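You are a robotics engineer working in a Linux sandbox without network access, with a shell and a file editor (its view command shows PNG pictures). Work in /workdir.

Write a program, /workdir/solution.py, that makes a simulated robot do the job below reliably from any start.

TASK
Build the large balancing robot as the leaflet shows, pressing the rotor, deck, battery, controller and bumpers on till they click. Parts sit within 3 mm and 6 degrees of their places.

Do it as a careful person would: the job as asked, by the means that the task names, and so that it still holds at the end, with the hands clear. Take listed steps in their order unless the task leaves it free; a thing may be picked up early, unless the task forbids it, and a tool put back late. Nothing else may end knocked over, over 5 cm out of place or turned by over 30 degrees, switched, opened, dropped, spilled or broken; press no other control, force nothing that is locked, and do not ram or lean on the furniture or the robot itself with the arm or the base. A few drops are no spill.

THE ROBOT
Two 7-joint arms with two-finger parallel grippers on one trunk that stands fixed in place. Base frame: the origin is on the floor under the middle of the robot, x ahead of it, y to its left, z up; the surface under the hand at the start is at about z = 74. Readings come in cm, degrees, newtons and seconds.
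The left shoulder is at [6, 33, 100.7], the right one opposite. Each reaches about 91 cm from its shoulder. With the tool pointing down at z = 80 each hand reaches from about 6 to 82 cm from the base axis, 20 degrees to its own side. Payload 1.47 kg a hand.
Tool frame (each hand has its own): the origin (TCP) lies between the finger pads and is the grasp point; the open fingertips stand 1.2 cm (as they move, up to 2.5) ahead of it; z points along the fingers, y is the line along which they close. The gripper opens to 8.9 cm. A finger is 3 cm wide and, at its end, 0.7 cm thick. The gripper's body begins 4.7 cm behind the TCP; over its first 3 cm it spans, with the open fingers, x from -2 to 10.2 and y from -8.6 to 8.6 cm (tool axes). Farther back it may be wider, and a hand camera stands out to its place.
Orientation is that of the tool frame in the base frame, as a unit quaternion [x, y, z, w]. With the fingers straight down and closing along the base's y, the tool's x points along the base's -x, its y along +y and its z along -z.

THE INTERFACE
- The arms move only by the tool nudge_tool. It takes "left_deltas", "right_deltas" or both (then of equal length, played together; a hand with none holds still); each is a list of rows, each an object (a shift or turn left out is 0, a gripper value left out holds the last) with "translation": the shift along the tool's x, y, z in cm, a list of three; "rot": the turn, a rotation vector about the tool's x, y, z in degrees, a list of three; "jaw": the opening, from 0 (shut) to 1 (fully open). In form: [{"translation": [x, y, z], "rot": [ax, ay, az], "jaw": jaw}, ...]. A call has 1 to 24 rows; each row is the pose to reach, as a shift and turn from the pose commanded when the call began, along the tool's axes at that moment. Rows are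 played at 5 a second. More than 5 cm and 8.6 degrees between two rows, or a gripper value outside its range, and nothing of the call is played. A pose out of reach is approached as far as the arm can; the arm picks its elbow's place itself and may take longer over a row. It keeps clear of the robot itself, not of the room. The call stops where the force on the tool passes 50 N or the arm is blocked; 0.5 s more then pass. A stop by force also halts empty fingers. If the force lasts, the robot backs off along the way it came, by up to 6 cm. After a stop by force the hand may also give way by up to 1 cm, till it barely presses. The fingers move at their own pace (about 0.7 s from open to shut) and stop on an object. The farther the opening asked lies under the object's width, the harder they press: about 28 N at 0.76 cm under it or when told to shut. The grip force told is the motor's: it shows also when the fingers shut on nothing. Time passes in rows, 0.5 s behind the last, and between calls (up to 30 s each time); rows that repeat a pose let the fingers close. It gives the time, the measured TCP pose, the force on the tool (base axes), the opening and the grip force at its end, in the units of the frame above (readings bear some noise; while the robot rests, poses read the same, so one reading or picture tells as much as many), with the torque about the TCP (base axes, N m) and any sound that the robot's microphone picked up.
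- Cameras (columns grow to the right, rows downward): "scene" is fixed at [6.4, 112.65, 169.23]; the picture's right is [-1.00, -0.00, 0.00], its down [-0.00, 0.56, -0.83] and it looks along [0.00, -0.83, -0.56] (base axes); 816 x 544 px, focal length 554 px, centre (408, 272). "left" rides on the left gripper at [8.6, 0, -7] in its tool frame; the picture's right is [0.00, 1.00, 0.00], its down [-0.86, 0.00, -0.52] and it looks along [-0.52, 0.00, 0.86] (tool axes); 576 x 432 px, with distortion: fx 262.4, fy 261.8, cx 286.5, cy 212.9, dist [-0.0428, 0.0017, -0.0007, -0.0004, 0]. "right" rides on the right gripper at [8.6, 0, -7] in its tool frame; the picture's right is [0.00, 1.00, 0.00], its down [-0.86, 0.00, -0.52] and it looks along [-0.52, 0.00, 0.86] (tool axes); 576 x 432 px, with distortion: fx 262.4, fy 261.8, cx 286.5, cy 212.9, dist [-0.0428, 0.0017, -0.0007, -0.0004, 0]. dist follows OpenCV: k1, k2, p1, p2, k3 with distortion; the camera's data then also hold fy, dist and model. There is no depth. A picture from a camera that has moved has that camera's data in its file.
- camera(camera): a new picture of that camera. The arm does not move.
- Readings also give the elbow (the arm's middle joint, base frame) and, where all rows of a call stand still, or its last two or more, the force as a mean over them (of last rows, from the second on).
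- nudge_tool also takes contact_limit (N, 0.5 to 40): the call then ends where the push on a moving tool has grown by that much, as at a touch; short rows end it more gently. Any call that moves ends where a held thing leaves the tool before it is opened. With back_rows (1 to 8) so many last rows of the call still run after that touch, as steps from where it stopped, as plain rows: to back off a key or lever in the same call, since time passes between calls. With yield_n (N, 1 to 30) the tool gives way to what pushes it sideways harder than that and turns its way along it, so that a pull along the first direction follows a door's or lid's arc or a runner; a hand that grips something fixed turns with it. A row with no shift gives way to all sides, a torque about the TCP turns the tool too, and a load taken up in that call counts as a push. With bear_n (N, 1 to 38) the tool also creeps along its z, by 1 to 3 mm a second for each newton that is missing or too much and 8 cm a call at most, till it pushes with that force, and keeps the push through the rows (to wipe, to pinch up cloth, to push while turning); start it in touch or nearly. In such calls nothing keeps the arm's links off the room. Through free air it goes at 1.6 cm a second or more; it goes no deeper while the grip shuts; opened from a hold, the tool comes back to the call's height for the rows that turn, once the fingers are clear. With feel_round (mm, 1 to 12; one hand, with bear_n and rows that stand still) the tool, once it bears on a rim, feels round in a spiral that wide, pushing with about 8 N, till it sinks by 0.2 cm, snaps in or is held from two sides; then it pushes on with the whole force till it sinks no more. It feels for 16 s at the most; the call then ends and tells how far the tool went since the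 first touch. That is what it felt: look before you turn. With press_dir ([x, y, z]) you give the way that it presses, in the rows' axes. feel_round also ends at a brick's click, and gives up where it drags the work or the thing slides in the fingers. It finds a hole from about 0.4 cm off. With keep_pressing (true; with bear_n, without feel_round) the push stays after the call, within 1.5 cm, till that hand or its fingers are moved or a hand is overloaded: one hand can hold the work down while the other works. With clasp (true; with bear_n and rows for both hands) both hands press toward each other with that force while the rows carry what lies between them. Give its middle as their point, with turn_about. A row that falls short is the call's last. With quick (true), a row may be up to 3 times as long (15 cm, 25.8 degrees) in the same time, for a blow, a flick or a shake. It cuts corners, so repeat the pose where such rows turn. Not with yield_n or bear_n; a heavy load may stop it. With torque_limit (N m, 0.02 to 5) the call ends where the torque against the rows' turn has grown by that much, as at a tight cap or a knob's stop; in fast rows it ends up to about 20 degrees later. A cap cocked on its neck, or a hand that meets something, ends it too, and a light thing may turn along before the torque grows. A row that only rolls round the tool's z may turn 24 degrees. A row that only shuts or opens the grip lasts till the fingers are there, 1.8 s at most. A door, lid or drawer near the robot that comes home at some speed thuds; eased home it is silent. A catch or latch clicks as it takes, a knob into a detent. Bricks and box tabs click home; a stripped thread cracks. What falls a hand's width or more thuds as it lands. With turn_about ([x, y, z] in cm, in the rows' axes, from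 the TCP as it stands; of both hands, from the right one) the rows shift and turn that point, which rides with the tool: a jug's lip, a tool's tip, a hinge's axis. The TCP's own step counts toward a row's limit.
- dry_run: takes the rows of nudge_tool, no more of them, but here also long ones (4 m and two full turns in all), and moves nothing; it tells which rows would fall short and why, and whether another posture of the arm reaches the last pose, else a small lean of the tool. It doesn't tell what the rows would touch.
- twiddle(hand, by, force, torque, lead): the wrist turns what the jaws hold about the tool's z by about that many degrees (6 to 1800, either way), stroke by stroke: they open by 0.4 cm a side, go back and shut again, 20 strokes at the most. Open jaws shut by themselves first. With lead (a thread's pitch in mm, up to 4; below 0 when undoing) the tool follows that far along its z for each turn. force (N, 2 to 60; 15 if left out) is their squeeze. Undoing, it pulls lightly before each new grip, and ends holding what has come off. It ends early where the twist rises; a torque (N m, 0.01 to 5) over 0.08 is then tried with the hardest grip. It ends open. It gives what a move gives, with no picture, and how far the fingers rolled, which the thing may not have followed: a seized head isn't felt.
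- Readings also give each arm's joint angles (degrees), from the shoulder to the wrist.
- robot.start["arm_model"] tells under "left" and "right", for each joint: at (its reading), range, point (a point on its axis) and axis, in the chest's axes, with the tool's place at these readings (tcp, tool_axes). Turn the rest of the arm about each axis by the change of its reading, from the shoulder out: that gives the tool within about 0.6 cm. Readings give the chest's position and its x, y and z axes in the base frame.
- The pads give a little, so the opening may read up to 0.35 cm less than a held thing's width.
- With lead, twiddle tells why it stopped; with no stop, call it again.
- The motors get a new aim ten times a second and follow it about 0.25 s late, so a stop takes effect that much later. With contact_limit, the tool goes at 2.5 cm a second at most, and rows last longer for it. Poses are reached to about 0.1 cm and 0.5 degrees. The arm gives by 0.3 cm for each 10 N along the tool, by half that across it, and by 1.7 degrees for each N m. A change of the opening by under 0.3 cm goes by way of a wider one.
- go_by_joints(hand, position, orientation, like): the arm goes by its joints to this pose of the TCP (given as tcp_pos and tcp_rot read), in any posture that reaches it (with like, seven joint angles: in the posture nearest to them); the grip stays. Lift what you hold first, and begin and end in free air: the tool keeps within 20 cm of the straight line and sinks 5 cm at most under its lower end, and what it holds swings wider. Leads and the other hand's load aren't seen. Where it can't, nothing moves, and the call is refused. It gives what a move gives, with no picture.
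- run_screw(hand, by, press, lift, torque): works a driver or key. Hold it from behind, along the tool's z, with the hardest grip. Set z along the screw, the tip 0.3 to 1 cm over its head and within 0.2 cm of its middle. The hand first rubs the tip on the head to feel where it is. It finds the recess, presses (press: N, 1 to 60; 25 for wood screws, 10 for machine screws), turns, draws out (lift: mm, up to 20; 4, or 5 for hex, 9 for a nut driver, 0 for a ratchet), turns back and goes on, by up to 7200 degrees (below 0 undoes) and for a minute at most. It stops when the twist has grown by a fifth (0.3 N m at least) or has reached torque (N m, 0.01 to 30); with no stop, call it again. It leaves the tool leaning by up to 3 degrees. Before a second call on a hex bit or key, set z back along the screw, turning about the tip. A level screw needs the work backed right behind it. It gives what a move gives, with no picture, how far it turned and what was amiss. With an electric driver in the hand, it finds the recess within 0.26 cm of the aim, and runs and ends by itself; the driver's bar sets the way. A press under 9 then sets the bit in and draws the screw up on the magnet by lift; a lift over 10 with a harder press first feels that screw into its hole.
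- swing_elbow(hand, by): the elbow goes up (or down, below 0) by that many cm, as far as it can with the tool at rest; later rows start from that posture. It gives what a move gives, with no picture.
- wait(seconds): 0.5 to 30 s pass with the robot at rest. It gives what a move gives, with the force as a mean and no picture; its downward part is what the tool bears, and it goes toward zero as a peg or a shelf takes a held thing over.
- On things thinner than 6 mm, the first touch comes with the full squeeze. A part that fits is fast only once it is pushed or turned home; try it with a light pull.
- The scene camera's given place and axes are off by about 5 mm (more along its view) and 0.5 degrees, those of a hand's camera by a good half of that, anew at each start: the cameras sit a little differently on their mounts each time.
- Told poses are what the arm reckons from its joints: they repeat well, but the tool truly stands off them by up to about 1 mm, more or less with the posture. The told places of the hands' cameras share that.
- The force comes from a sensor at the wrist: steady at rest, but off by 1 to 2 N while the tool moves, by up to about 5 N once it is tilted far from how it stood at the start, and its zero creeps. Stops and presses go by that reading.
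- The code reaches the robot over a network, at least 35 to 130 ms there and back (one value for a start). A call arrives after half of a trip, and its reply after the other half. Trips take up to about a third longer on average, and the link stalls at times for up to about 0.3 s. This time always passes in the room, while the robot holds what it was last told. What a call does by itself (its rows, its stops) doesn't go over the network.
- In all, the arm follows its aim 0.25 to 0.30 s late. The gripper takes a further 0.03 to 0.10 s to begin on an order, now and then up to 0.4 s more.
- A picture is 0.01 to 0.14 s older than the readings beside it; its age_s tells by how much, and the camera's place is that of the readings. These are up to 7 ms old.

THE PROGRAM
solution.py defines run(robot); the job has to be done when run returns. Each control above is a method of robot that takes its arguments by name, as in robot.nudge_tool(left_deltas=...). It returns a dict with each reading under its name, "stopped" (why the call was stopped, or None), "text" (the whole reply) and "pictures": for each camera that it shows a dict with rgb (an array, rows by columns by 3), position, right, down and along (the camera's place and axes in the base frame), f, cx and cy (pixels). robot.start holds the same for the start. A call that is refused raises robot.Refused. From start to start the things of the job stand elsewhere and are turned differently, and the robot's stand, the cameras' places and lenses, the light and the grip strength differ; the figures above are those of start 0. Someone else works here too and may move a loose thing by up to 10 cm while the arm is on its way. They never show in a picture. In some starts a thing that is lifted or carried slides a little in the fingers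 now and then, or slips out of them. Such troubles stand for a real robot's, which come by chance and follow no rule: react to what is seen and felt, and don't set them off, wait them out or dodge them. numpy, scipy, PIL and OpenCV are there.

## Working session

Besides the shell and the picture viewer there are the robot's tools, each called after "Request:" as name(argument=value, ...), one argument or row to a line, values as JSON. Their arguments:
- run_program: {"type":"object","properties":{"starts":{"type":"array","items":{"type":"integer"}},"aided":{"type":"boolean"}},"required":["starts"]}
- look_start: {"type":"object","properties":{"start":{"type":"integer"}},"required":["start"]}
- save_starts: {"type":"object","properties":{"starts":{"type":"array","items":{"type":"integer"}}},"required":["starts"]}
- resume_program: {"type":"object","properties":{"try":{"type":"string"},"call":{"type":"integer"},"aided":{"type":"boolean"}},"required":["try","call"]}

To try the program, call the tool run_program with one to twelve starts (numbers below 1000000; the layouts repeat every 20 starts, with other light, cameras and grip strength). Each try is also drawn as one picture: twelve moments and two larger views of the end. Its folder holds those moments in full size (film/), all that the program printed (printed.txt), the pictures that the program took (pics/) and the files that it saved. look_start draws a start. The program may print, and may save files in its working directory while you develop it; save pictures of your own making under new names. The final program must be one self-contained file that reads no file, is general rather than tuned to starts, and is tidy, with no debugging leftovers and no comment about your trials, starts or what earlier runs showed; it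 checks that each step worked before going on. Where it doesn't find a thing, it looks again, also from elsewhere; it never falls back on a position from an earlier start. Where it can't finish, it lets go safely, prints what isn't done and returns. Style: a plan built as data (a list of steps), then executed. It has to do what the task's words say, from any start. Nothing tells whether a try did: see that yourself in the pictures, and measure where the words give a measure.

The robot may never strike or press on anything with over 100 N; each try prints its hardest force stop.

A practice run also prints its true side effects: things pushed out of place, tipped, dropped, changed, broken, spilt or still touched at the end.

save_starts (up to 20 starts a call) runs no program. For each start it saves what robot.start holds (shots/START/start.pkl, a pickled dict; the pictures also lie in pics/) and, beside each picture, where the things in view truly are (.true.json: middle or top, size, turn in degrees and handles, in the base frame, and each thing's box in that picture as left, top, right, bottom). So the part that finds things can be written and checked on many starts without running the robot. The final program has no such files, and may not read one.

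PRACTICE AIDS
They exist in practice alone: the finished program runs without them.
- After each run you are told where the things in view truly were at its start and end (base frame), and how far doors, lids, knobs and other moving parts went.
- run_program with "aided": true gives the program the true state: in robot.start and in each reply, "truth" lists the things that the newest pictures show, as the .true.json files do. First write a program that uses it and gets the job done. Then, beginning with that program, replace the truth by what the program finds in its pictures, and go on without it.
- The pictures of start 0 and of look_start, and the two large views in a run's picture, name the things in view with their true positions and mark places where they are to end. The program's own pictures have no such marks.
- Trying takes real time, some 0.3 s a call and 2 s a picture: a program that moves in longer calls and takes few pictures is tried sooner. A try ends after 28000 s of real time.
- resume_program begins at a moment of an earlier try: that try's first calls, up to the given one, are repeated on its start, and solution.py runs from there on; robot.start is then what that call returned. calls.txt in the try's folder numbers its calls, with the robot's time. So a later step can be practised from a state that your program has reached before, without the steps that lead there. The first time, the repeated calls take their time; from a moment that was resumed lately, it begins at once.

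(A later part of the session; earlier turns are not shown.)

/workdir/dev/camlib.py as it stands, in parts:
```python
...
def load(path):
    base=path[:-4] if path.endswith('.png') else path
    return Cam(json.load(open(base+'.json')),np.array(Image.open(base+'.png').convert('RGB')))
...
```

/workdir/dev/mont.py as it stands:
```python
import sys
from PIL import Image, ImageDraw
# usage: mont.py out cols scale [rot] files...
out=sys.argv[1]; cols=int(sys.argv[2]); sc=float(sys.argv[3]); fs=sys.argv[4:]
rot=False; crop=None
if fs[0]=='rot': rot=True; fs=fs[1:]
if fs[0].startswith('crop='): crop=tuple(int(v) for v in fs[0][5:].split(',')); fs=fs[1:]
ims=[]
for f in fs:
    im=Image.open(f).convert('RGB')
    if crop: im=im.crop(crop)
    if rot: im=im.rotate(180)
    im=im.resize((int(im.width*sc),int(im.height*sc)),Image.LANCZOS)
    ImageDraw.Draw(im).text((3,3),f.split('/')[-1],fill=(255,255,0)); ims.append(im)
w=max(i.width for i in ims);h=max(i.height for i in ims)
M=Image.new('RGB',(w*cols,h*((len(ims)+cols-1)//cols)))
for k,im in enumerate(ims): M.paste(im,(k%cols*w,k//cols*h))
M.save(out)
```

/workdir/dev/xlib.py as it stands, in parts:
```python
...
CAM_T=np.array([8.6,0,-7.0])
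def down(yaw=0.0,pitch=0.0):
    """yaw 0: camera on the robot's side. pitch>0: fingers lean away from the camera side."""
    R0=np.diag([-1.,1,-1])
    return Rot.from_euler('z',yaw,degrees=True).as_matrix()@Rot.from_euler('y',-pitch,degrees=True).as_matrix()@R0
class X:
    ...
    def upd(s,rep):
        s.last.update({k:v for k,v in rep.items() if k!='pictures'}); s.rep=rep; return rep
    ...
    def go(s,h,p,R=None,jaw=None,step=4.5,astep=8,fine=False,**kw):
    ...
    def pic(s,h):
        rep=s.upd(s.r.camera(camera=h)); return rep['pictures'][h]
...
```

View /workdir/v/m.png

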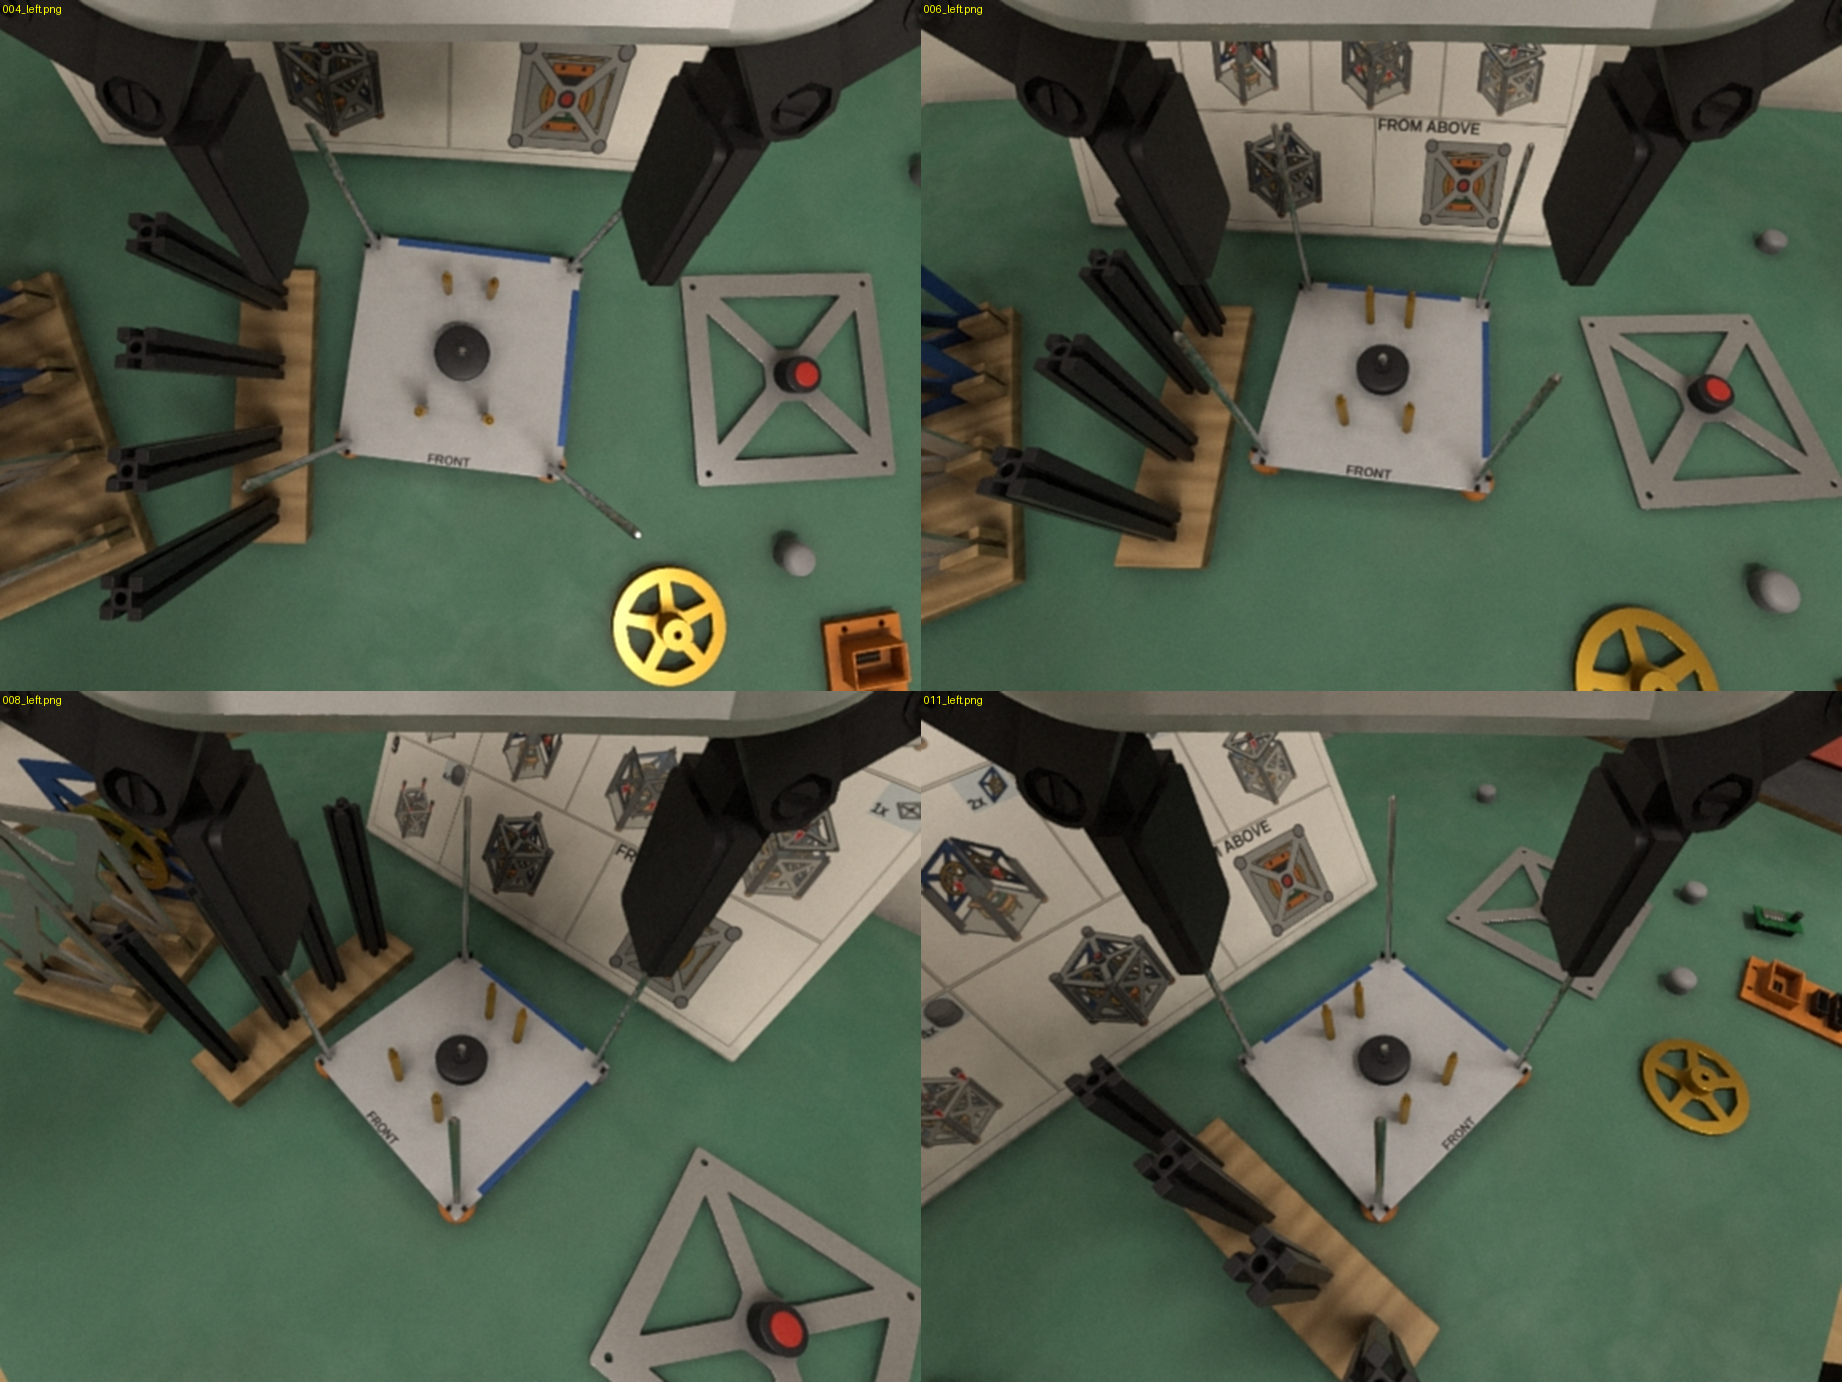

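View /workdir/v/m2.png

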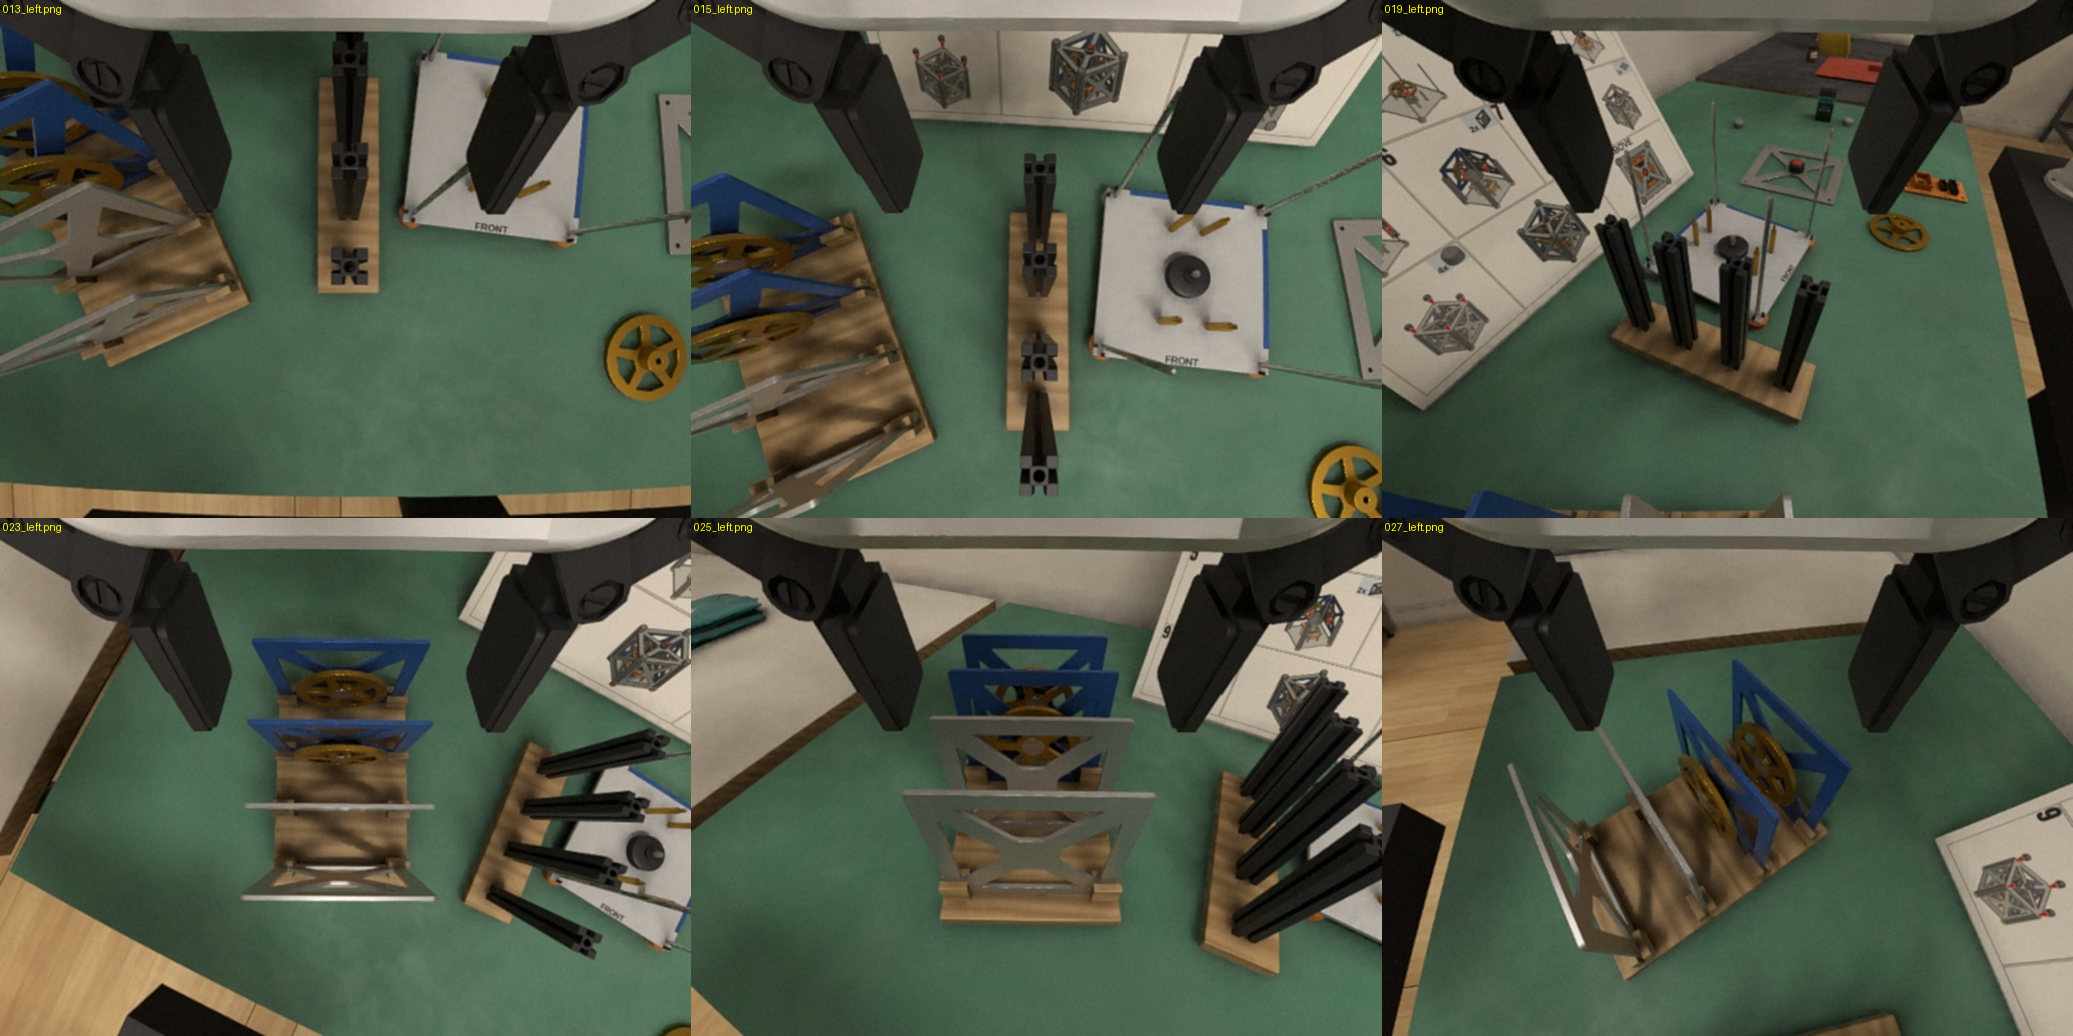

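```bash
cd /workdir && P=runs/004_start0/pics; python3 dev/mont.py v/m.png 4 2 rot crop=170,100,410,320 $P/0{31,33,36,39,41,43,46,48,50,54,56,62}_right.png; python3 -c "
from PIL import Image
P='runs/004_start0/pics/'
L=[('008_left',(240,280,330,350)),('011_left',(240,280,330,350)),('004_left',(180,240,270,310)),('013_left',(245,185,335,255)),('004_left',(320,130,410,200)),('008_left',(240,195,330,265))]
M=Image.new('RGB',(1620,840))
for k,(n,b) in enumerate(L):
    M.paste(Image.open(P+n+'.png').rotate(180).crop(b).resize((540,420),Image.BICUBIC).point(lambda v:min(255,v*1.3)),(k%3*540,k//3*420))
M.save('v/m2.png')"
```

```text
(no output)
```

View /workdir/v/m.png

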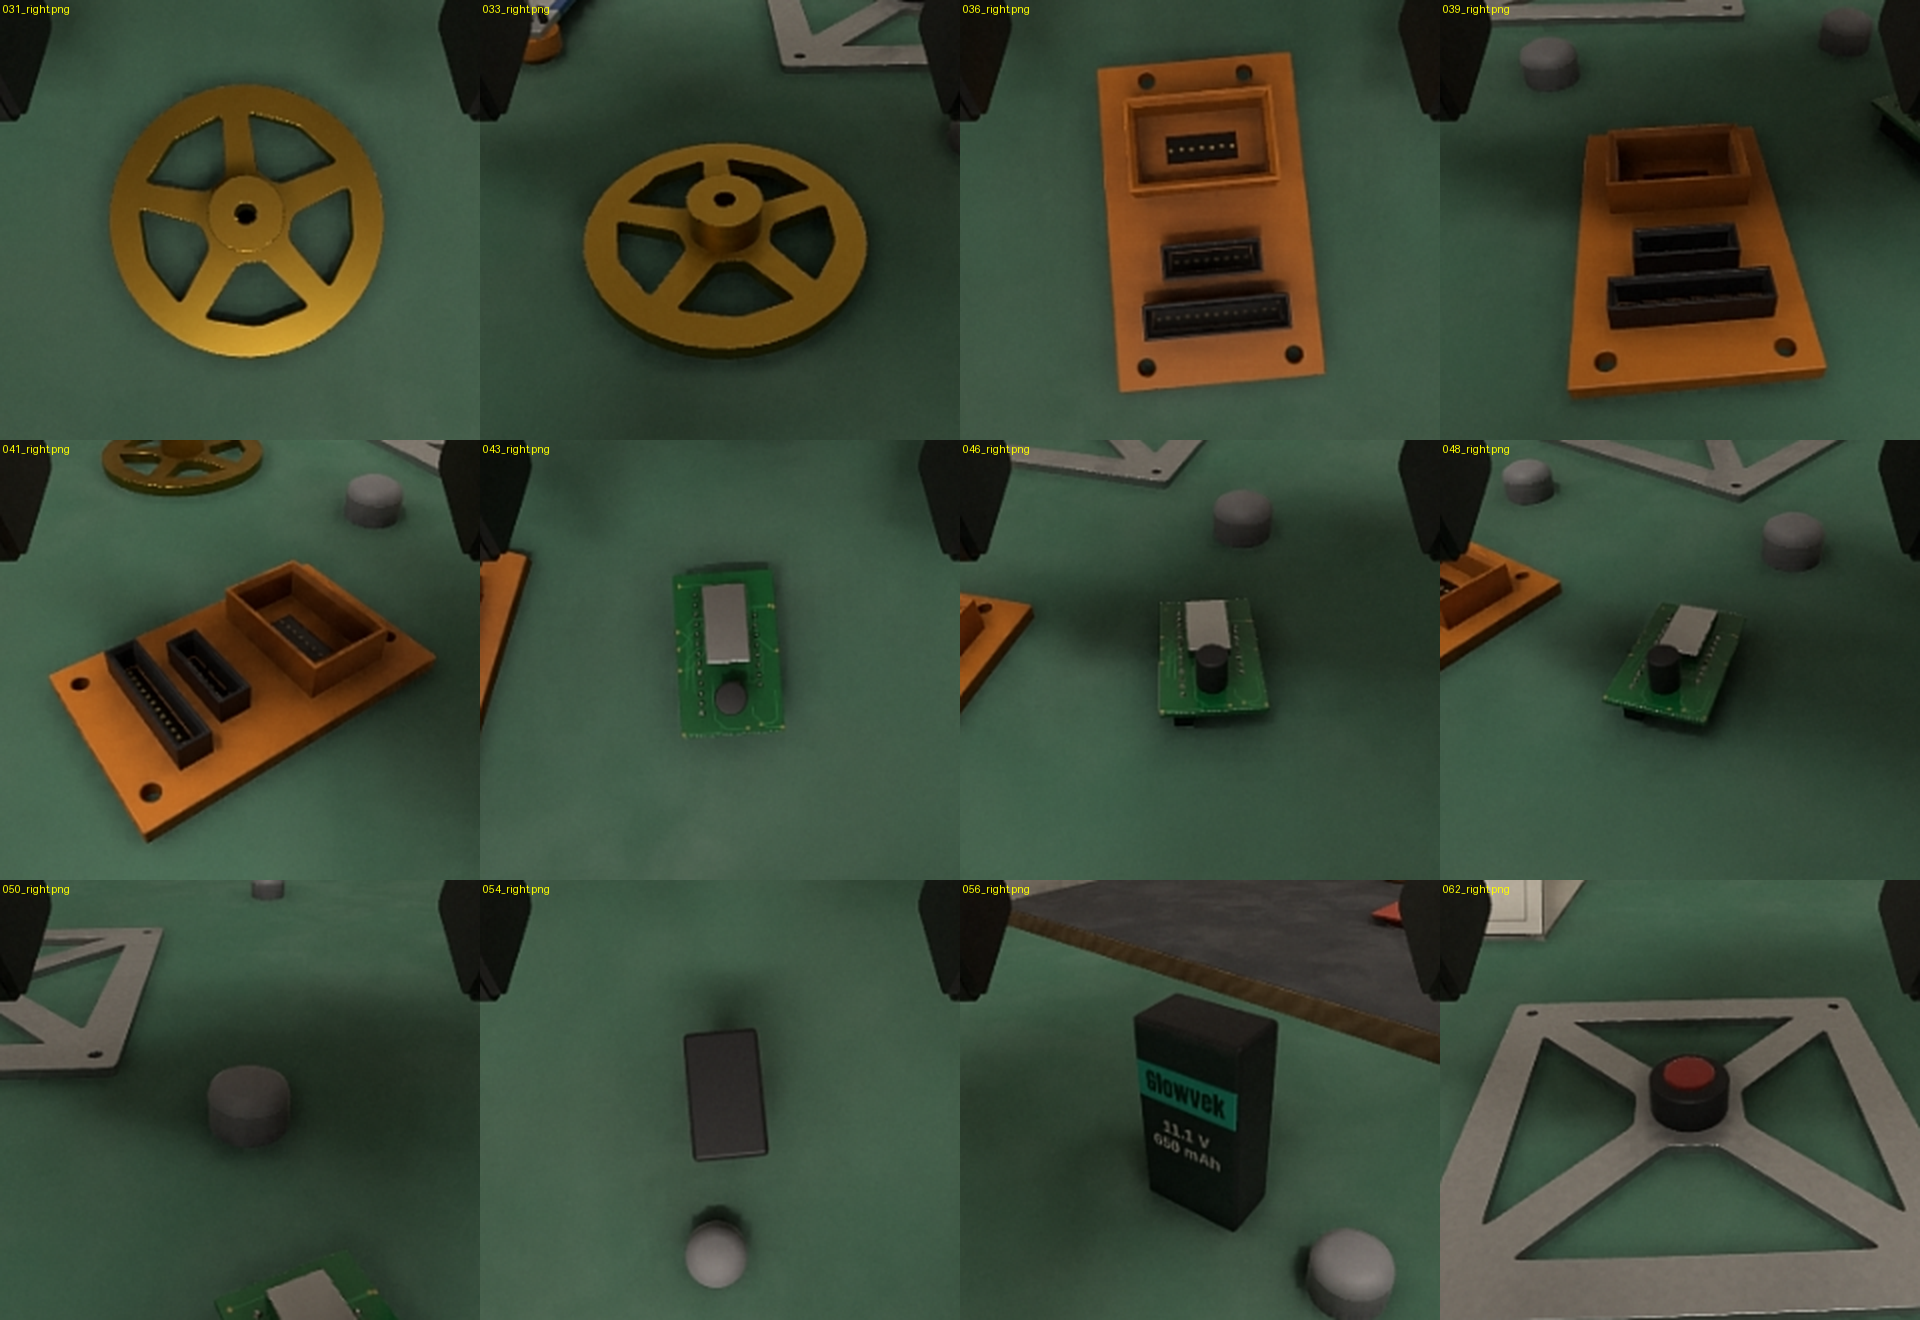

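View /workdir/v/m2.png

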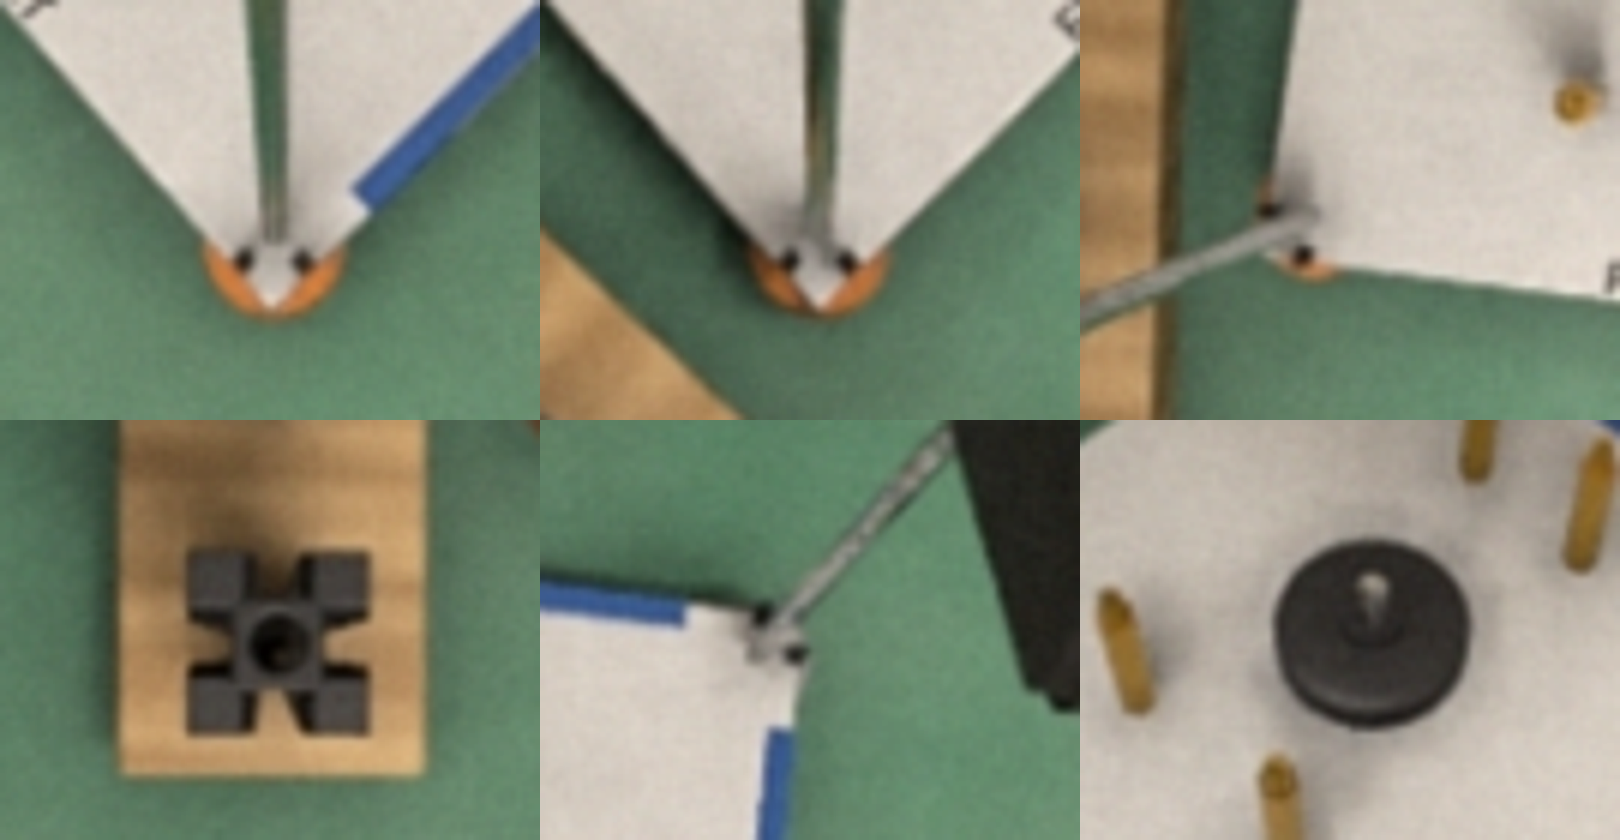

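```bash
cd /workdir && python3 - <<'EOF'
from PIL import Image, ImageDraw
M=Image.new('RGB',(400*5,300*4))
for s in range(20):
    im=Image.open(f'shots/{s}/pics/000_right.png').rotate(180).resize((400,300),Image.LANCZOS); ImageDraw.Draw(im).text((3,3),str(s),fill=(255,255,0))
    M.paste(im,(s%5*400,s//5*300))
M.save('v/m.png')
M=Image.new('RGB',(400*5,300*4))
for s in range(20):
    im=Image.open(f'shots/{s}/pics/000_left.png').rotate(180).resize((400,300),Image.LANCZOS); ImageDraw.Draw(im).text((3,3),str(s),fill=(255,255,0))
    M.paste(im,(s%5*400,s//5*300))
M.save('v/m2.png')
import json
for s in range(20):
    print(s,[ {k:v for k,v in json.load(open(f'shots/{s}/pics/000_{c}.json')).items() if k in('f','cx','cy','dist')} for c in ('left',)], json.load(open(f'shots/{s}/pics/000_right.json'))['f'])
EOF
```

```text
0 [{'f': 262.4, 'cx': 286.5, 'cy': 212.9, 'dist': [-0.0428, 0.0017, -0.0007, -0.0004, 0]}] 262.4
1 [{'f': 262.4, 'cx': 286.5, 'cy': 212.9, 'dist': [-0.0428, 0.0017, -0.0007, -0.0004, 0]}] 262.4
2 [{'f': 262.4, 'cx': 286.5, 'cy': 212.9, 'dist': [-0.0428, 0.0017, -0.0007, -0.0004, 0]}] 262.4
3 [{'f': 262.4, 'cx': 286.5, 'cy': 212.9, 'dist': [-0.0428, 0.0017, -0.0007, -0.0004, 0]}] 262.4
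4 [{'f': 262.4, 'cx': 286.5, 'cy': 212.9, 'dist': [-0.0428, 0.0017, -0.0007, -0.0004, 0]}] 262.4
5 [{'f': 262.4, 'cx': 286.5, 'cy': 212.9, 'dist': [-0.0428, 0.0017, -0.0007, -0.0004, 0]}] 262.4
6 [{'f': 262.4, 'cx': 286.5, 'cy': 212.9, 'dist': [-0.0428, 0.0017, -0.0007, -0.0004, 0]}] 262.4
7 [{'f': 262.4, 'cx': 286.5, 'cy': 212.9, 'dist': [-0.0428, 0.0017, -0.0007, -0.0004, 0]}] 262.4
8 [{'f': 262.4, 'cx': 286.5, 'cy': 212.9, 'dist': [-0.0428, 0.0017, -0.0007, -0.0004, 0]}] 262.4
9 [{'f': 262.4, 'cx': 286.5, 'cy': 212.9, 'dist': [-0.0428, 0.0017, -0.0007, -0.0004, 0]}] 262.4
10 [{'f': 262.4, 'cx': 286.5, 'cy': 212.9, 'dist': [-0.0428, 0.0017, -0.0007, -0.0004, 0]}] 262.4
11 [{'f': 262.4, 'cx': 286.5, 'cy': 212.9, 'dist': [-0.0428, 0.0017, -0.0007, -0.0004, 0]}] 262.4
12 [{'f': 262.4, 'cx': 286.5, 'cy': 212.9, 'dist': [-0.0428, 0.0017, -0.0007, -0.0004, 0]}] 262.4
13 [{'f': 262.4, 'cx': 286.5, 'cy': 212.9, 'dist': [-0.0428, 0.0017, -0.0007, -0.0004, 0]}] 262.4
14 [{'f': 262.4, 'cx': 286.5, 'cy': 212.9, 'dist': [-0.0428, 0.0017, -0.0007, -0.0004, 0]}] 262.4
15 [{'f': 262.4, 'cx': 286.5, 'cy': 212.9, 'dist': [-0.0428, 0.0017, -0.0007, -0.0004, 0]}] 262.4
16 [{'f': 262.4, 'cx': 286.5, 'cy': 212.9, 'dist': [-0.0428, 0.0017, -0.0007, -0.0004, 0]}] 262.4
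17 [{'f': 262.4, 'cx': 286.5, 'cy': 212.9, 'dist': [-0.0428, 0.0017, -0.0007, -0.0004, 0]}] 262.4
18 [{'f': 262.4, 'cx': 286.5, 'cy': 212.9, 'dist': [-0.0428, 0.0017, -0.0007, -0.0004, 0]}] 262.4
19 [{'f': 262.4, 'cx': 286.5, 'cy': 212.9, 'dist': [-0.0428, 0.0017, -0.0007, -0.0004, 0]}] 262.4
```

View /workdir/v/m.png

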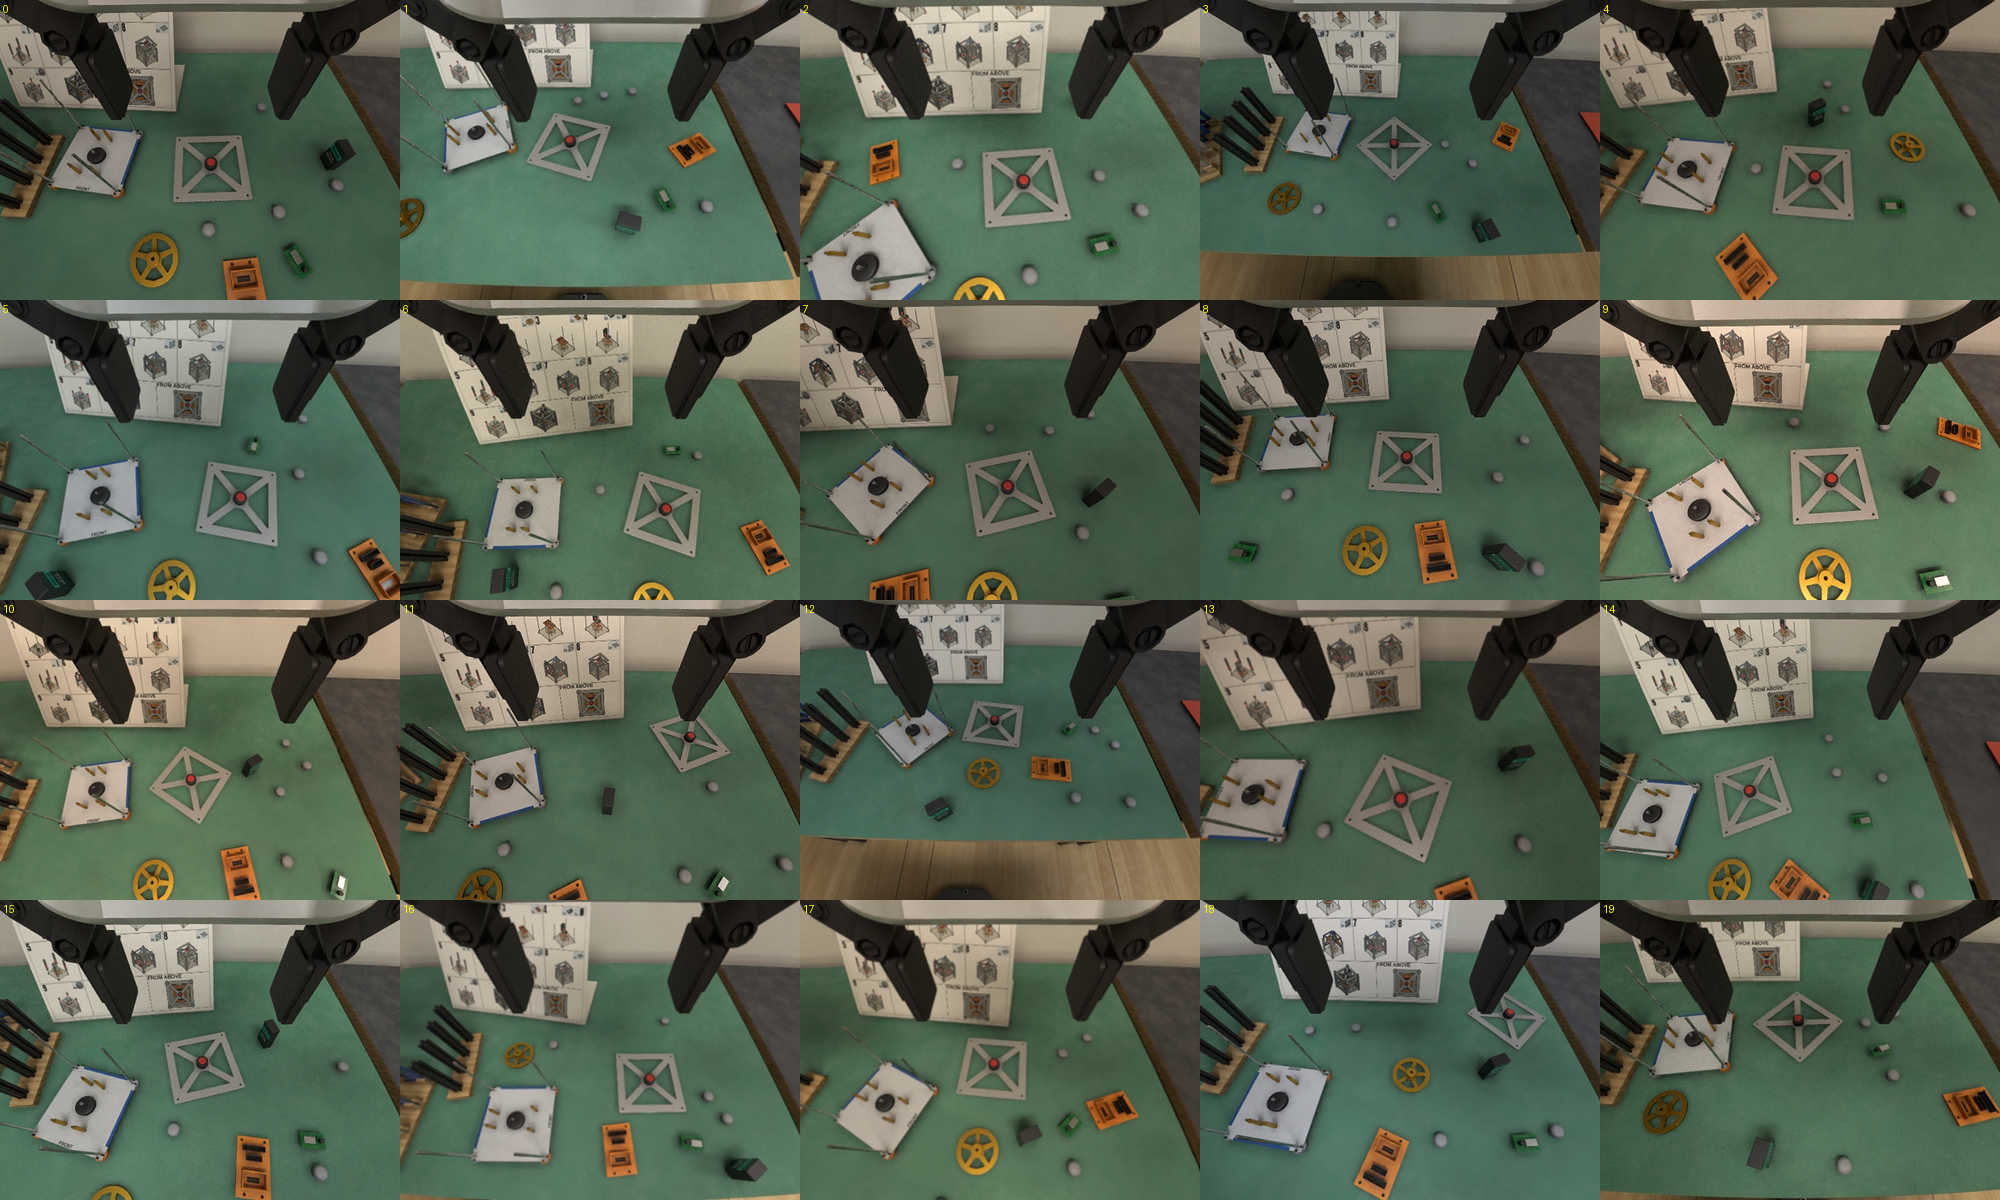

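View /workdir/v/m2.png

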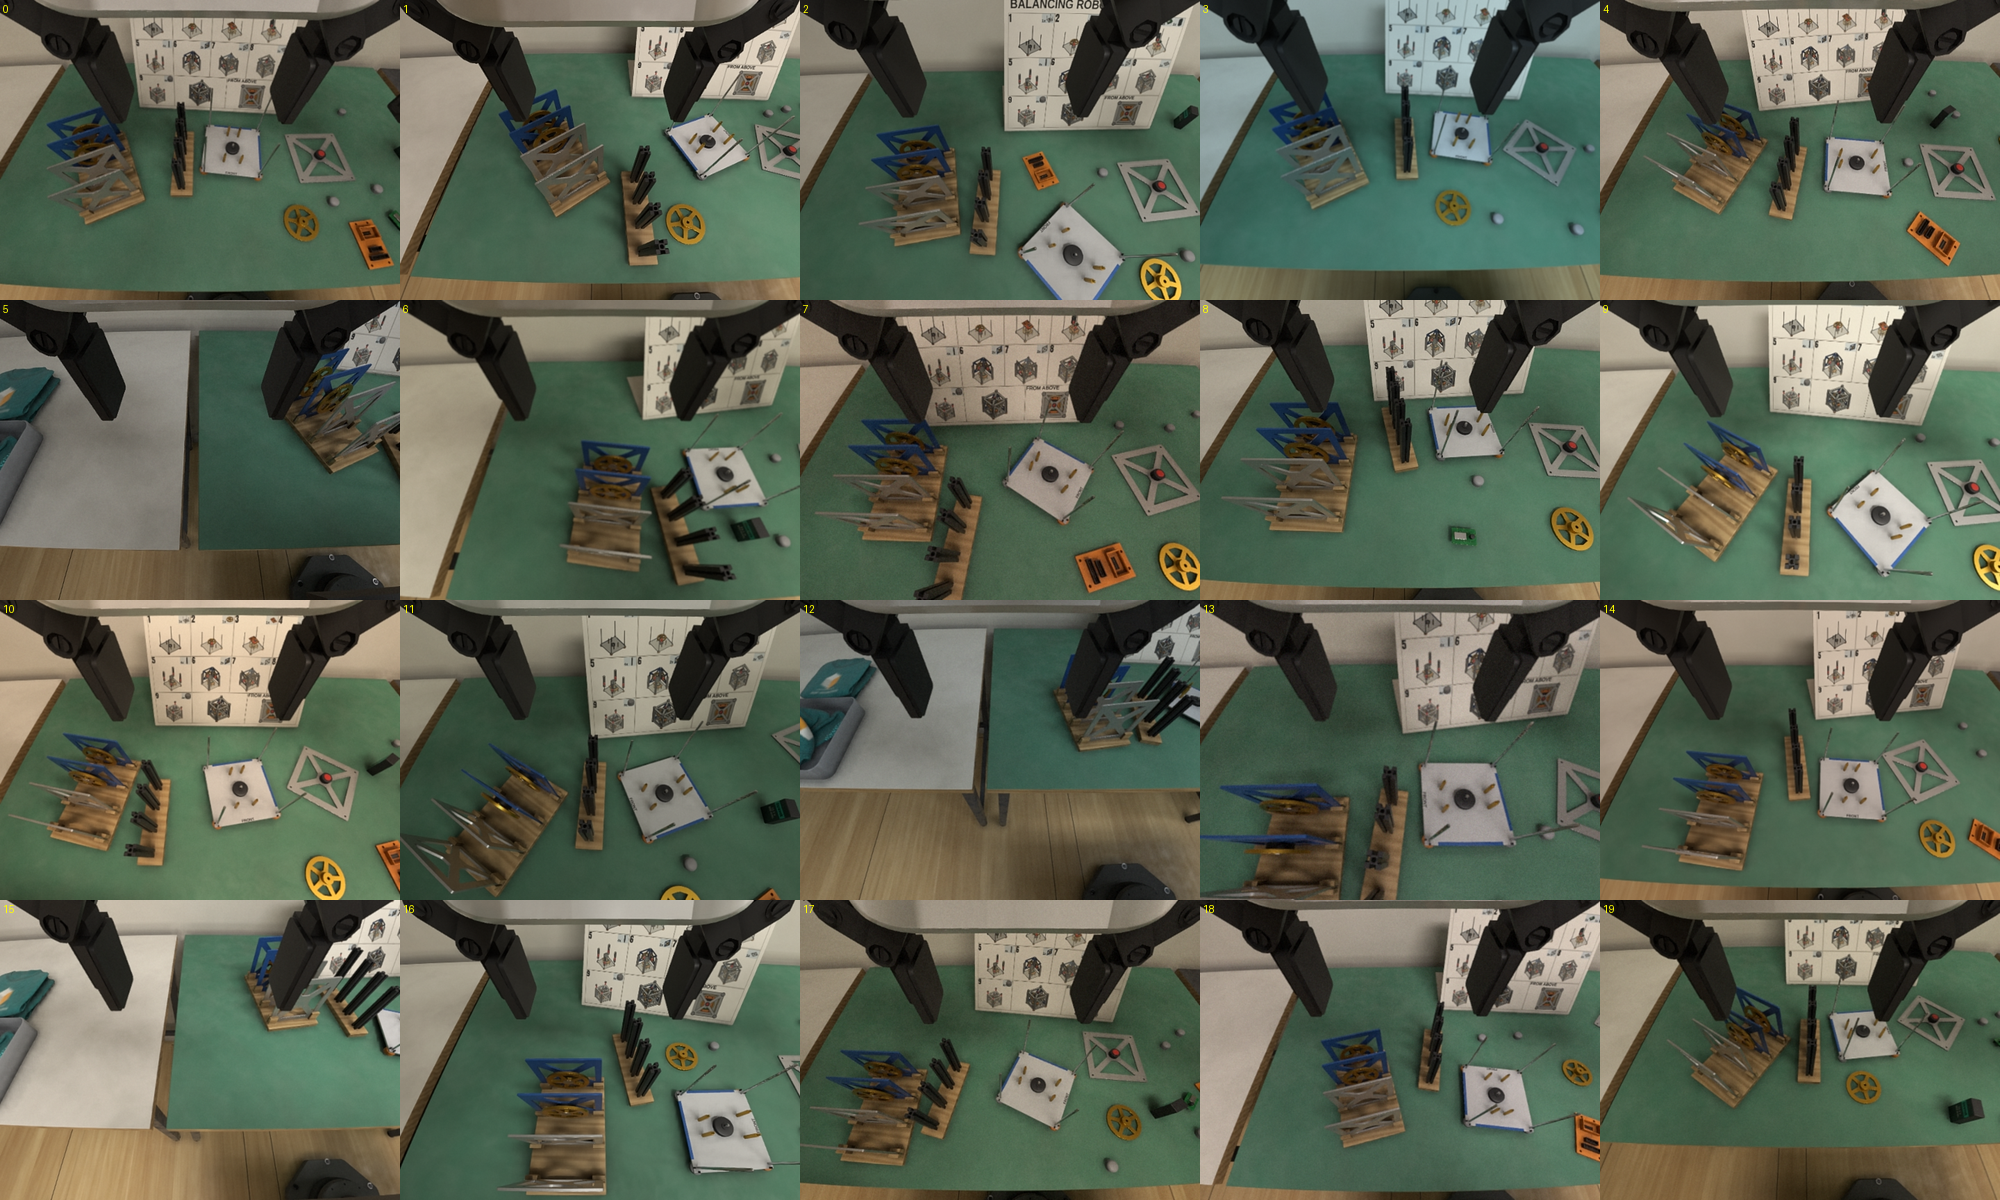

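```bash
cd /workdir
cat > dev/e1.py <<'EOF'
def run(robot):
    x=X(robot)
    x.go('right',[45,-12,105],down())
    R=down(-90,59); cam=np.array([45,14,109.])
    p=cam-R@CAM_T
    rep=x.upd(robot.go_by_joints(hand='left',position=p.tolist(),orientation=Rot.from_matrix(R).as_quat().tolist()))
    print(rep['text'])
    for yaw,jaws in ((0,[1]),(90,[1,.75,.5,.25,.12,0]),(180,[0]),(135,[0.3]),(270,[0.3])):
        if yaw==135: seq=[135]
        elif yaw==270: seq=[200,270]
        else: seq=[yaw]
        for y in seq: x.go('right',[45,-12,105],down(-y if False else y*SG))
        for j in jaws:
            x.upd(robot.nudge_tool(right_deltas=[{'jaw':j}]*3))
            x.pic('left'); x.pic('right')
            print(yaw,j,x.last['right_tcp_pos'],x.last['right_tcp_rot'],x.last['right_width'],x.last['right_joint angles'])
SG=-1
EOF
cat dev/xlib.py dev/e1.py > solution.py
```

```text
(no output)
```

Request:
run_program(
  starts=[0],
)

```text
start 0: the program ran to its end; ended at 36 s after 38 calls; force stops 0; side effects: none; picture: runs/005_start0/film.png
truly, at the start (base frame, cm): cube floor plate middle [53.2, 5.8, 81.5], turned -97.0 degrees; slotted post middle [43.0, 18.3, 81.4], turned -90.0 degrees; slotted post middle [47.6, 18.3, 81.4], turned -90.0 degrees; slotted post middle [52.2, 18.3, 81.4], turned -90.0 degrees; slotted post middle [56.8, 18.3, 81.4], turned -90.0 degrees; plain face middle [39.2, 33.2, 81.2], turned -65.0 degrees; plain face middle [44.2, 35.6, 81.2], turned -65.0 degrees; blue drive face middle [48.6, 37.6, 81.2], turned -65.0 degrees; blue drive face middle [53.7, 39.9, 81.2], turned -65.0 degrees; cube top plate middle [51.8, -17.3, 74.9], turned -178.0 degrees; brass rotor middle [35.2, -8.0, 74.7], turned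 114.0 degrees; orange deck middle [30.6, -22.0, 74.8], turned -85.0 degrees; black battery middle [52.5, -41.7, 77.2], turned -174.0 degrees; green controller middle [34.7, -30.5, 75.0], turned -156.0 degrees; round bumper middle [42.4, -29.0, 74.7], turned 125.0 degrees; round bumper middle [67.6, -30.2, 74.7], turned 163.0 degrees
truly, at the end (base frame, cm): cube floor plate middle [53.2, 5.8, 81.5], turned -97.0 degrees; slotted post middle [43.0, 18.3, 81.4], turned -90.0 degrees; slotted post middle [47.6, 18.3, 81.4], turned -90.0 degrees; slotted post middle [52.2, 18.3, 81.4], turned -90.0 degrees; slotted post middle [56.8, 18.3, 81.4], turned -90.0 degrees; plain face middle [39.2, 33.2, 81.2], turned -65.0 degrees; plain face middle [44.2, 35.6, 81.2], turned -65.0 degrees; blue drive face middle [48.6, 37.6, 81.2], turned -65.0 degrees; blue drive face middle [53.7, 39.9, 81.2], turned -65.0 degrees; cube top plate middle [51.8, -17.3, 74.9], turned -178.0 degrees; brass rotor middle [35.2, -8.0, 74.7], turned 114.0 degrees; orange deck middle [30.6, -22.0, 74.8], turned -85.0 degrees; black battery middle [52.5, -41.7, 77.2], turned -174.0 degrees; green controller middle [34.7, -30.5, 75.0], turned -156.0 degrees; round bumper middle [42.4, -29.0, 74.7], turned 125.0 degrees; round bumper middle [67.6, -30.2, 74.7], turned 163.0 degrees
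time_s: 6.1
left_tcp_pos: [45.03, 3.58, 112.73]
left_tcp_rot: [0.615, 0.616, -0.349, 0.347]
left_ft_force: [0.1, -0.3, 0.1]
left_torque: [0.01, 0.0, -0.02]
left_width: 8.88
left_grip_force: 0.1
left_joint angles: [12.0, -14.2, 3.2, 123.2, 64.2, 68.1, 80.6]
left_elbow: [3.91, 33.1, 130.39]
right_tcp_pos: [45.0, -11.99, 105.02]
right_tcp_rot: [0.0, 1.0, 0.0, 0.0]
right_ft_force: [0.0, 0.1, 0.0]
right_torque: [0.0, 0.0, 0.0]
right_width: 8.88
right_grip_force: 0.0
right_joint angles: [86.4, -12.4, -52.6, 110.8, -10.1, 77.0, -143.2]
right_elbow: [10.0, -36.41, 130.01]
chest position: [-0.0, -0.0, 100.69]
chest axes: [[1.0, 0.0, 0.0], [0.0, 1.0, 0.0], [0.0, 0.0, 1.0]]
0 1 [45.0, -11.99, 105.01] [0.0, 1.0, 0.0, 0.0] 8.88 [86.4, -12.4, -52.6, 110.8, -10.1, 77.0, -143.2]
90 1 [45.0, -11.97, 104.99] [0.708, 0.706, -0.001, 0.001] 8.88 [75.5, -9.9, -43.4, 110.9, -7.0, 76.5, -55.7]
90 0.75 [45.0, -11.97, 104.99] [0.708, 0.706, -0.001, 0.001] 6.67 [75.5, -9.9, -43.4, 110.9, -7.1, 76.5, -55.7]
90 0.5 [45.0, -11.96, 104.99] [0.708, 0.706, -0.001, 0.001] 4.4 [75.5, -9.9, -43.4, 110.9, -7.0, 76.5, -55.7]
90 0.25 [45.0, -11.97, 104.99] [0.708, 0.706, -0.001, 0.001] 2.19 [75.5, -9.9, -43.4, 110.9, -7.1, 76.5, -55.7]
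90 0.12 [45.0, -11.96, 104.99] [0.708, 0.706, -0.001, 0.001] 1.08 [75.5, -9.9, -43.4, 110.9, -7.0, 76.5, -55.7]
90 0 [45.0, -11.96, 104.99] [0.708, 0.706, -0.001, 0.001] 0.0 [75.5, -9.9, -43.4, 110.9, -7.0, 76.5, -55.7]
180 0 [45.01, -12.08, 105.01] [1.0, 0.002, -0.001, -0.001] 0.0 [63.7, -8.6, -33.0, 111.1, -4.7, 76.2, 31.9]
135 0.3 [45.01, -12.01, 104.97] [0.924, 0.382, -0.001, 0.0] 2.67 [70.1, -9.1, -38.7, 111.0, -5.9, 76.4, -11.7]
270 0.3 [44.98, -12.02, 104.99] [0.71, -0.705, 0.002, -0.001] 2.67 [60.0, -8.4, -29.4, 111.3, -4.4, 76.0, 121.6]
```

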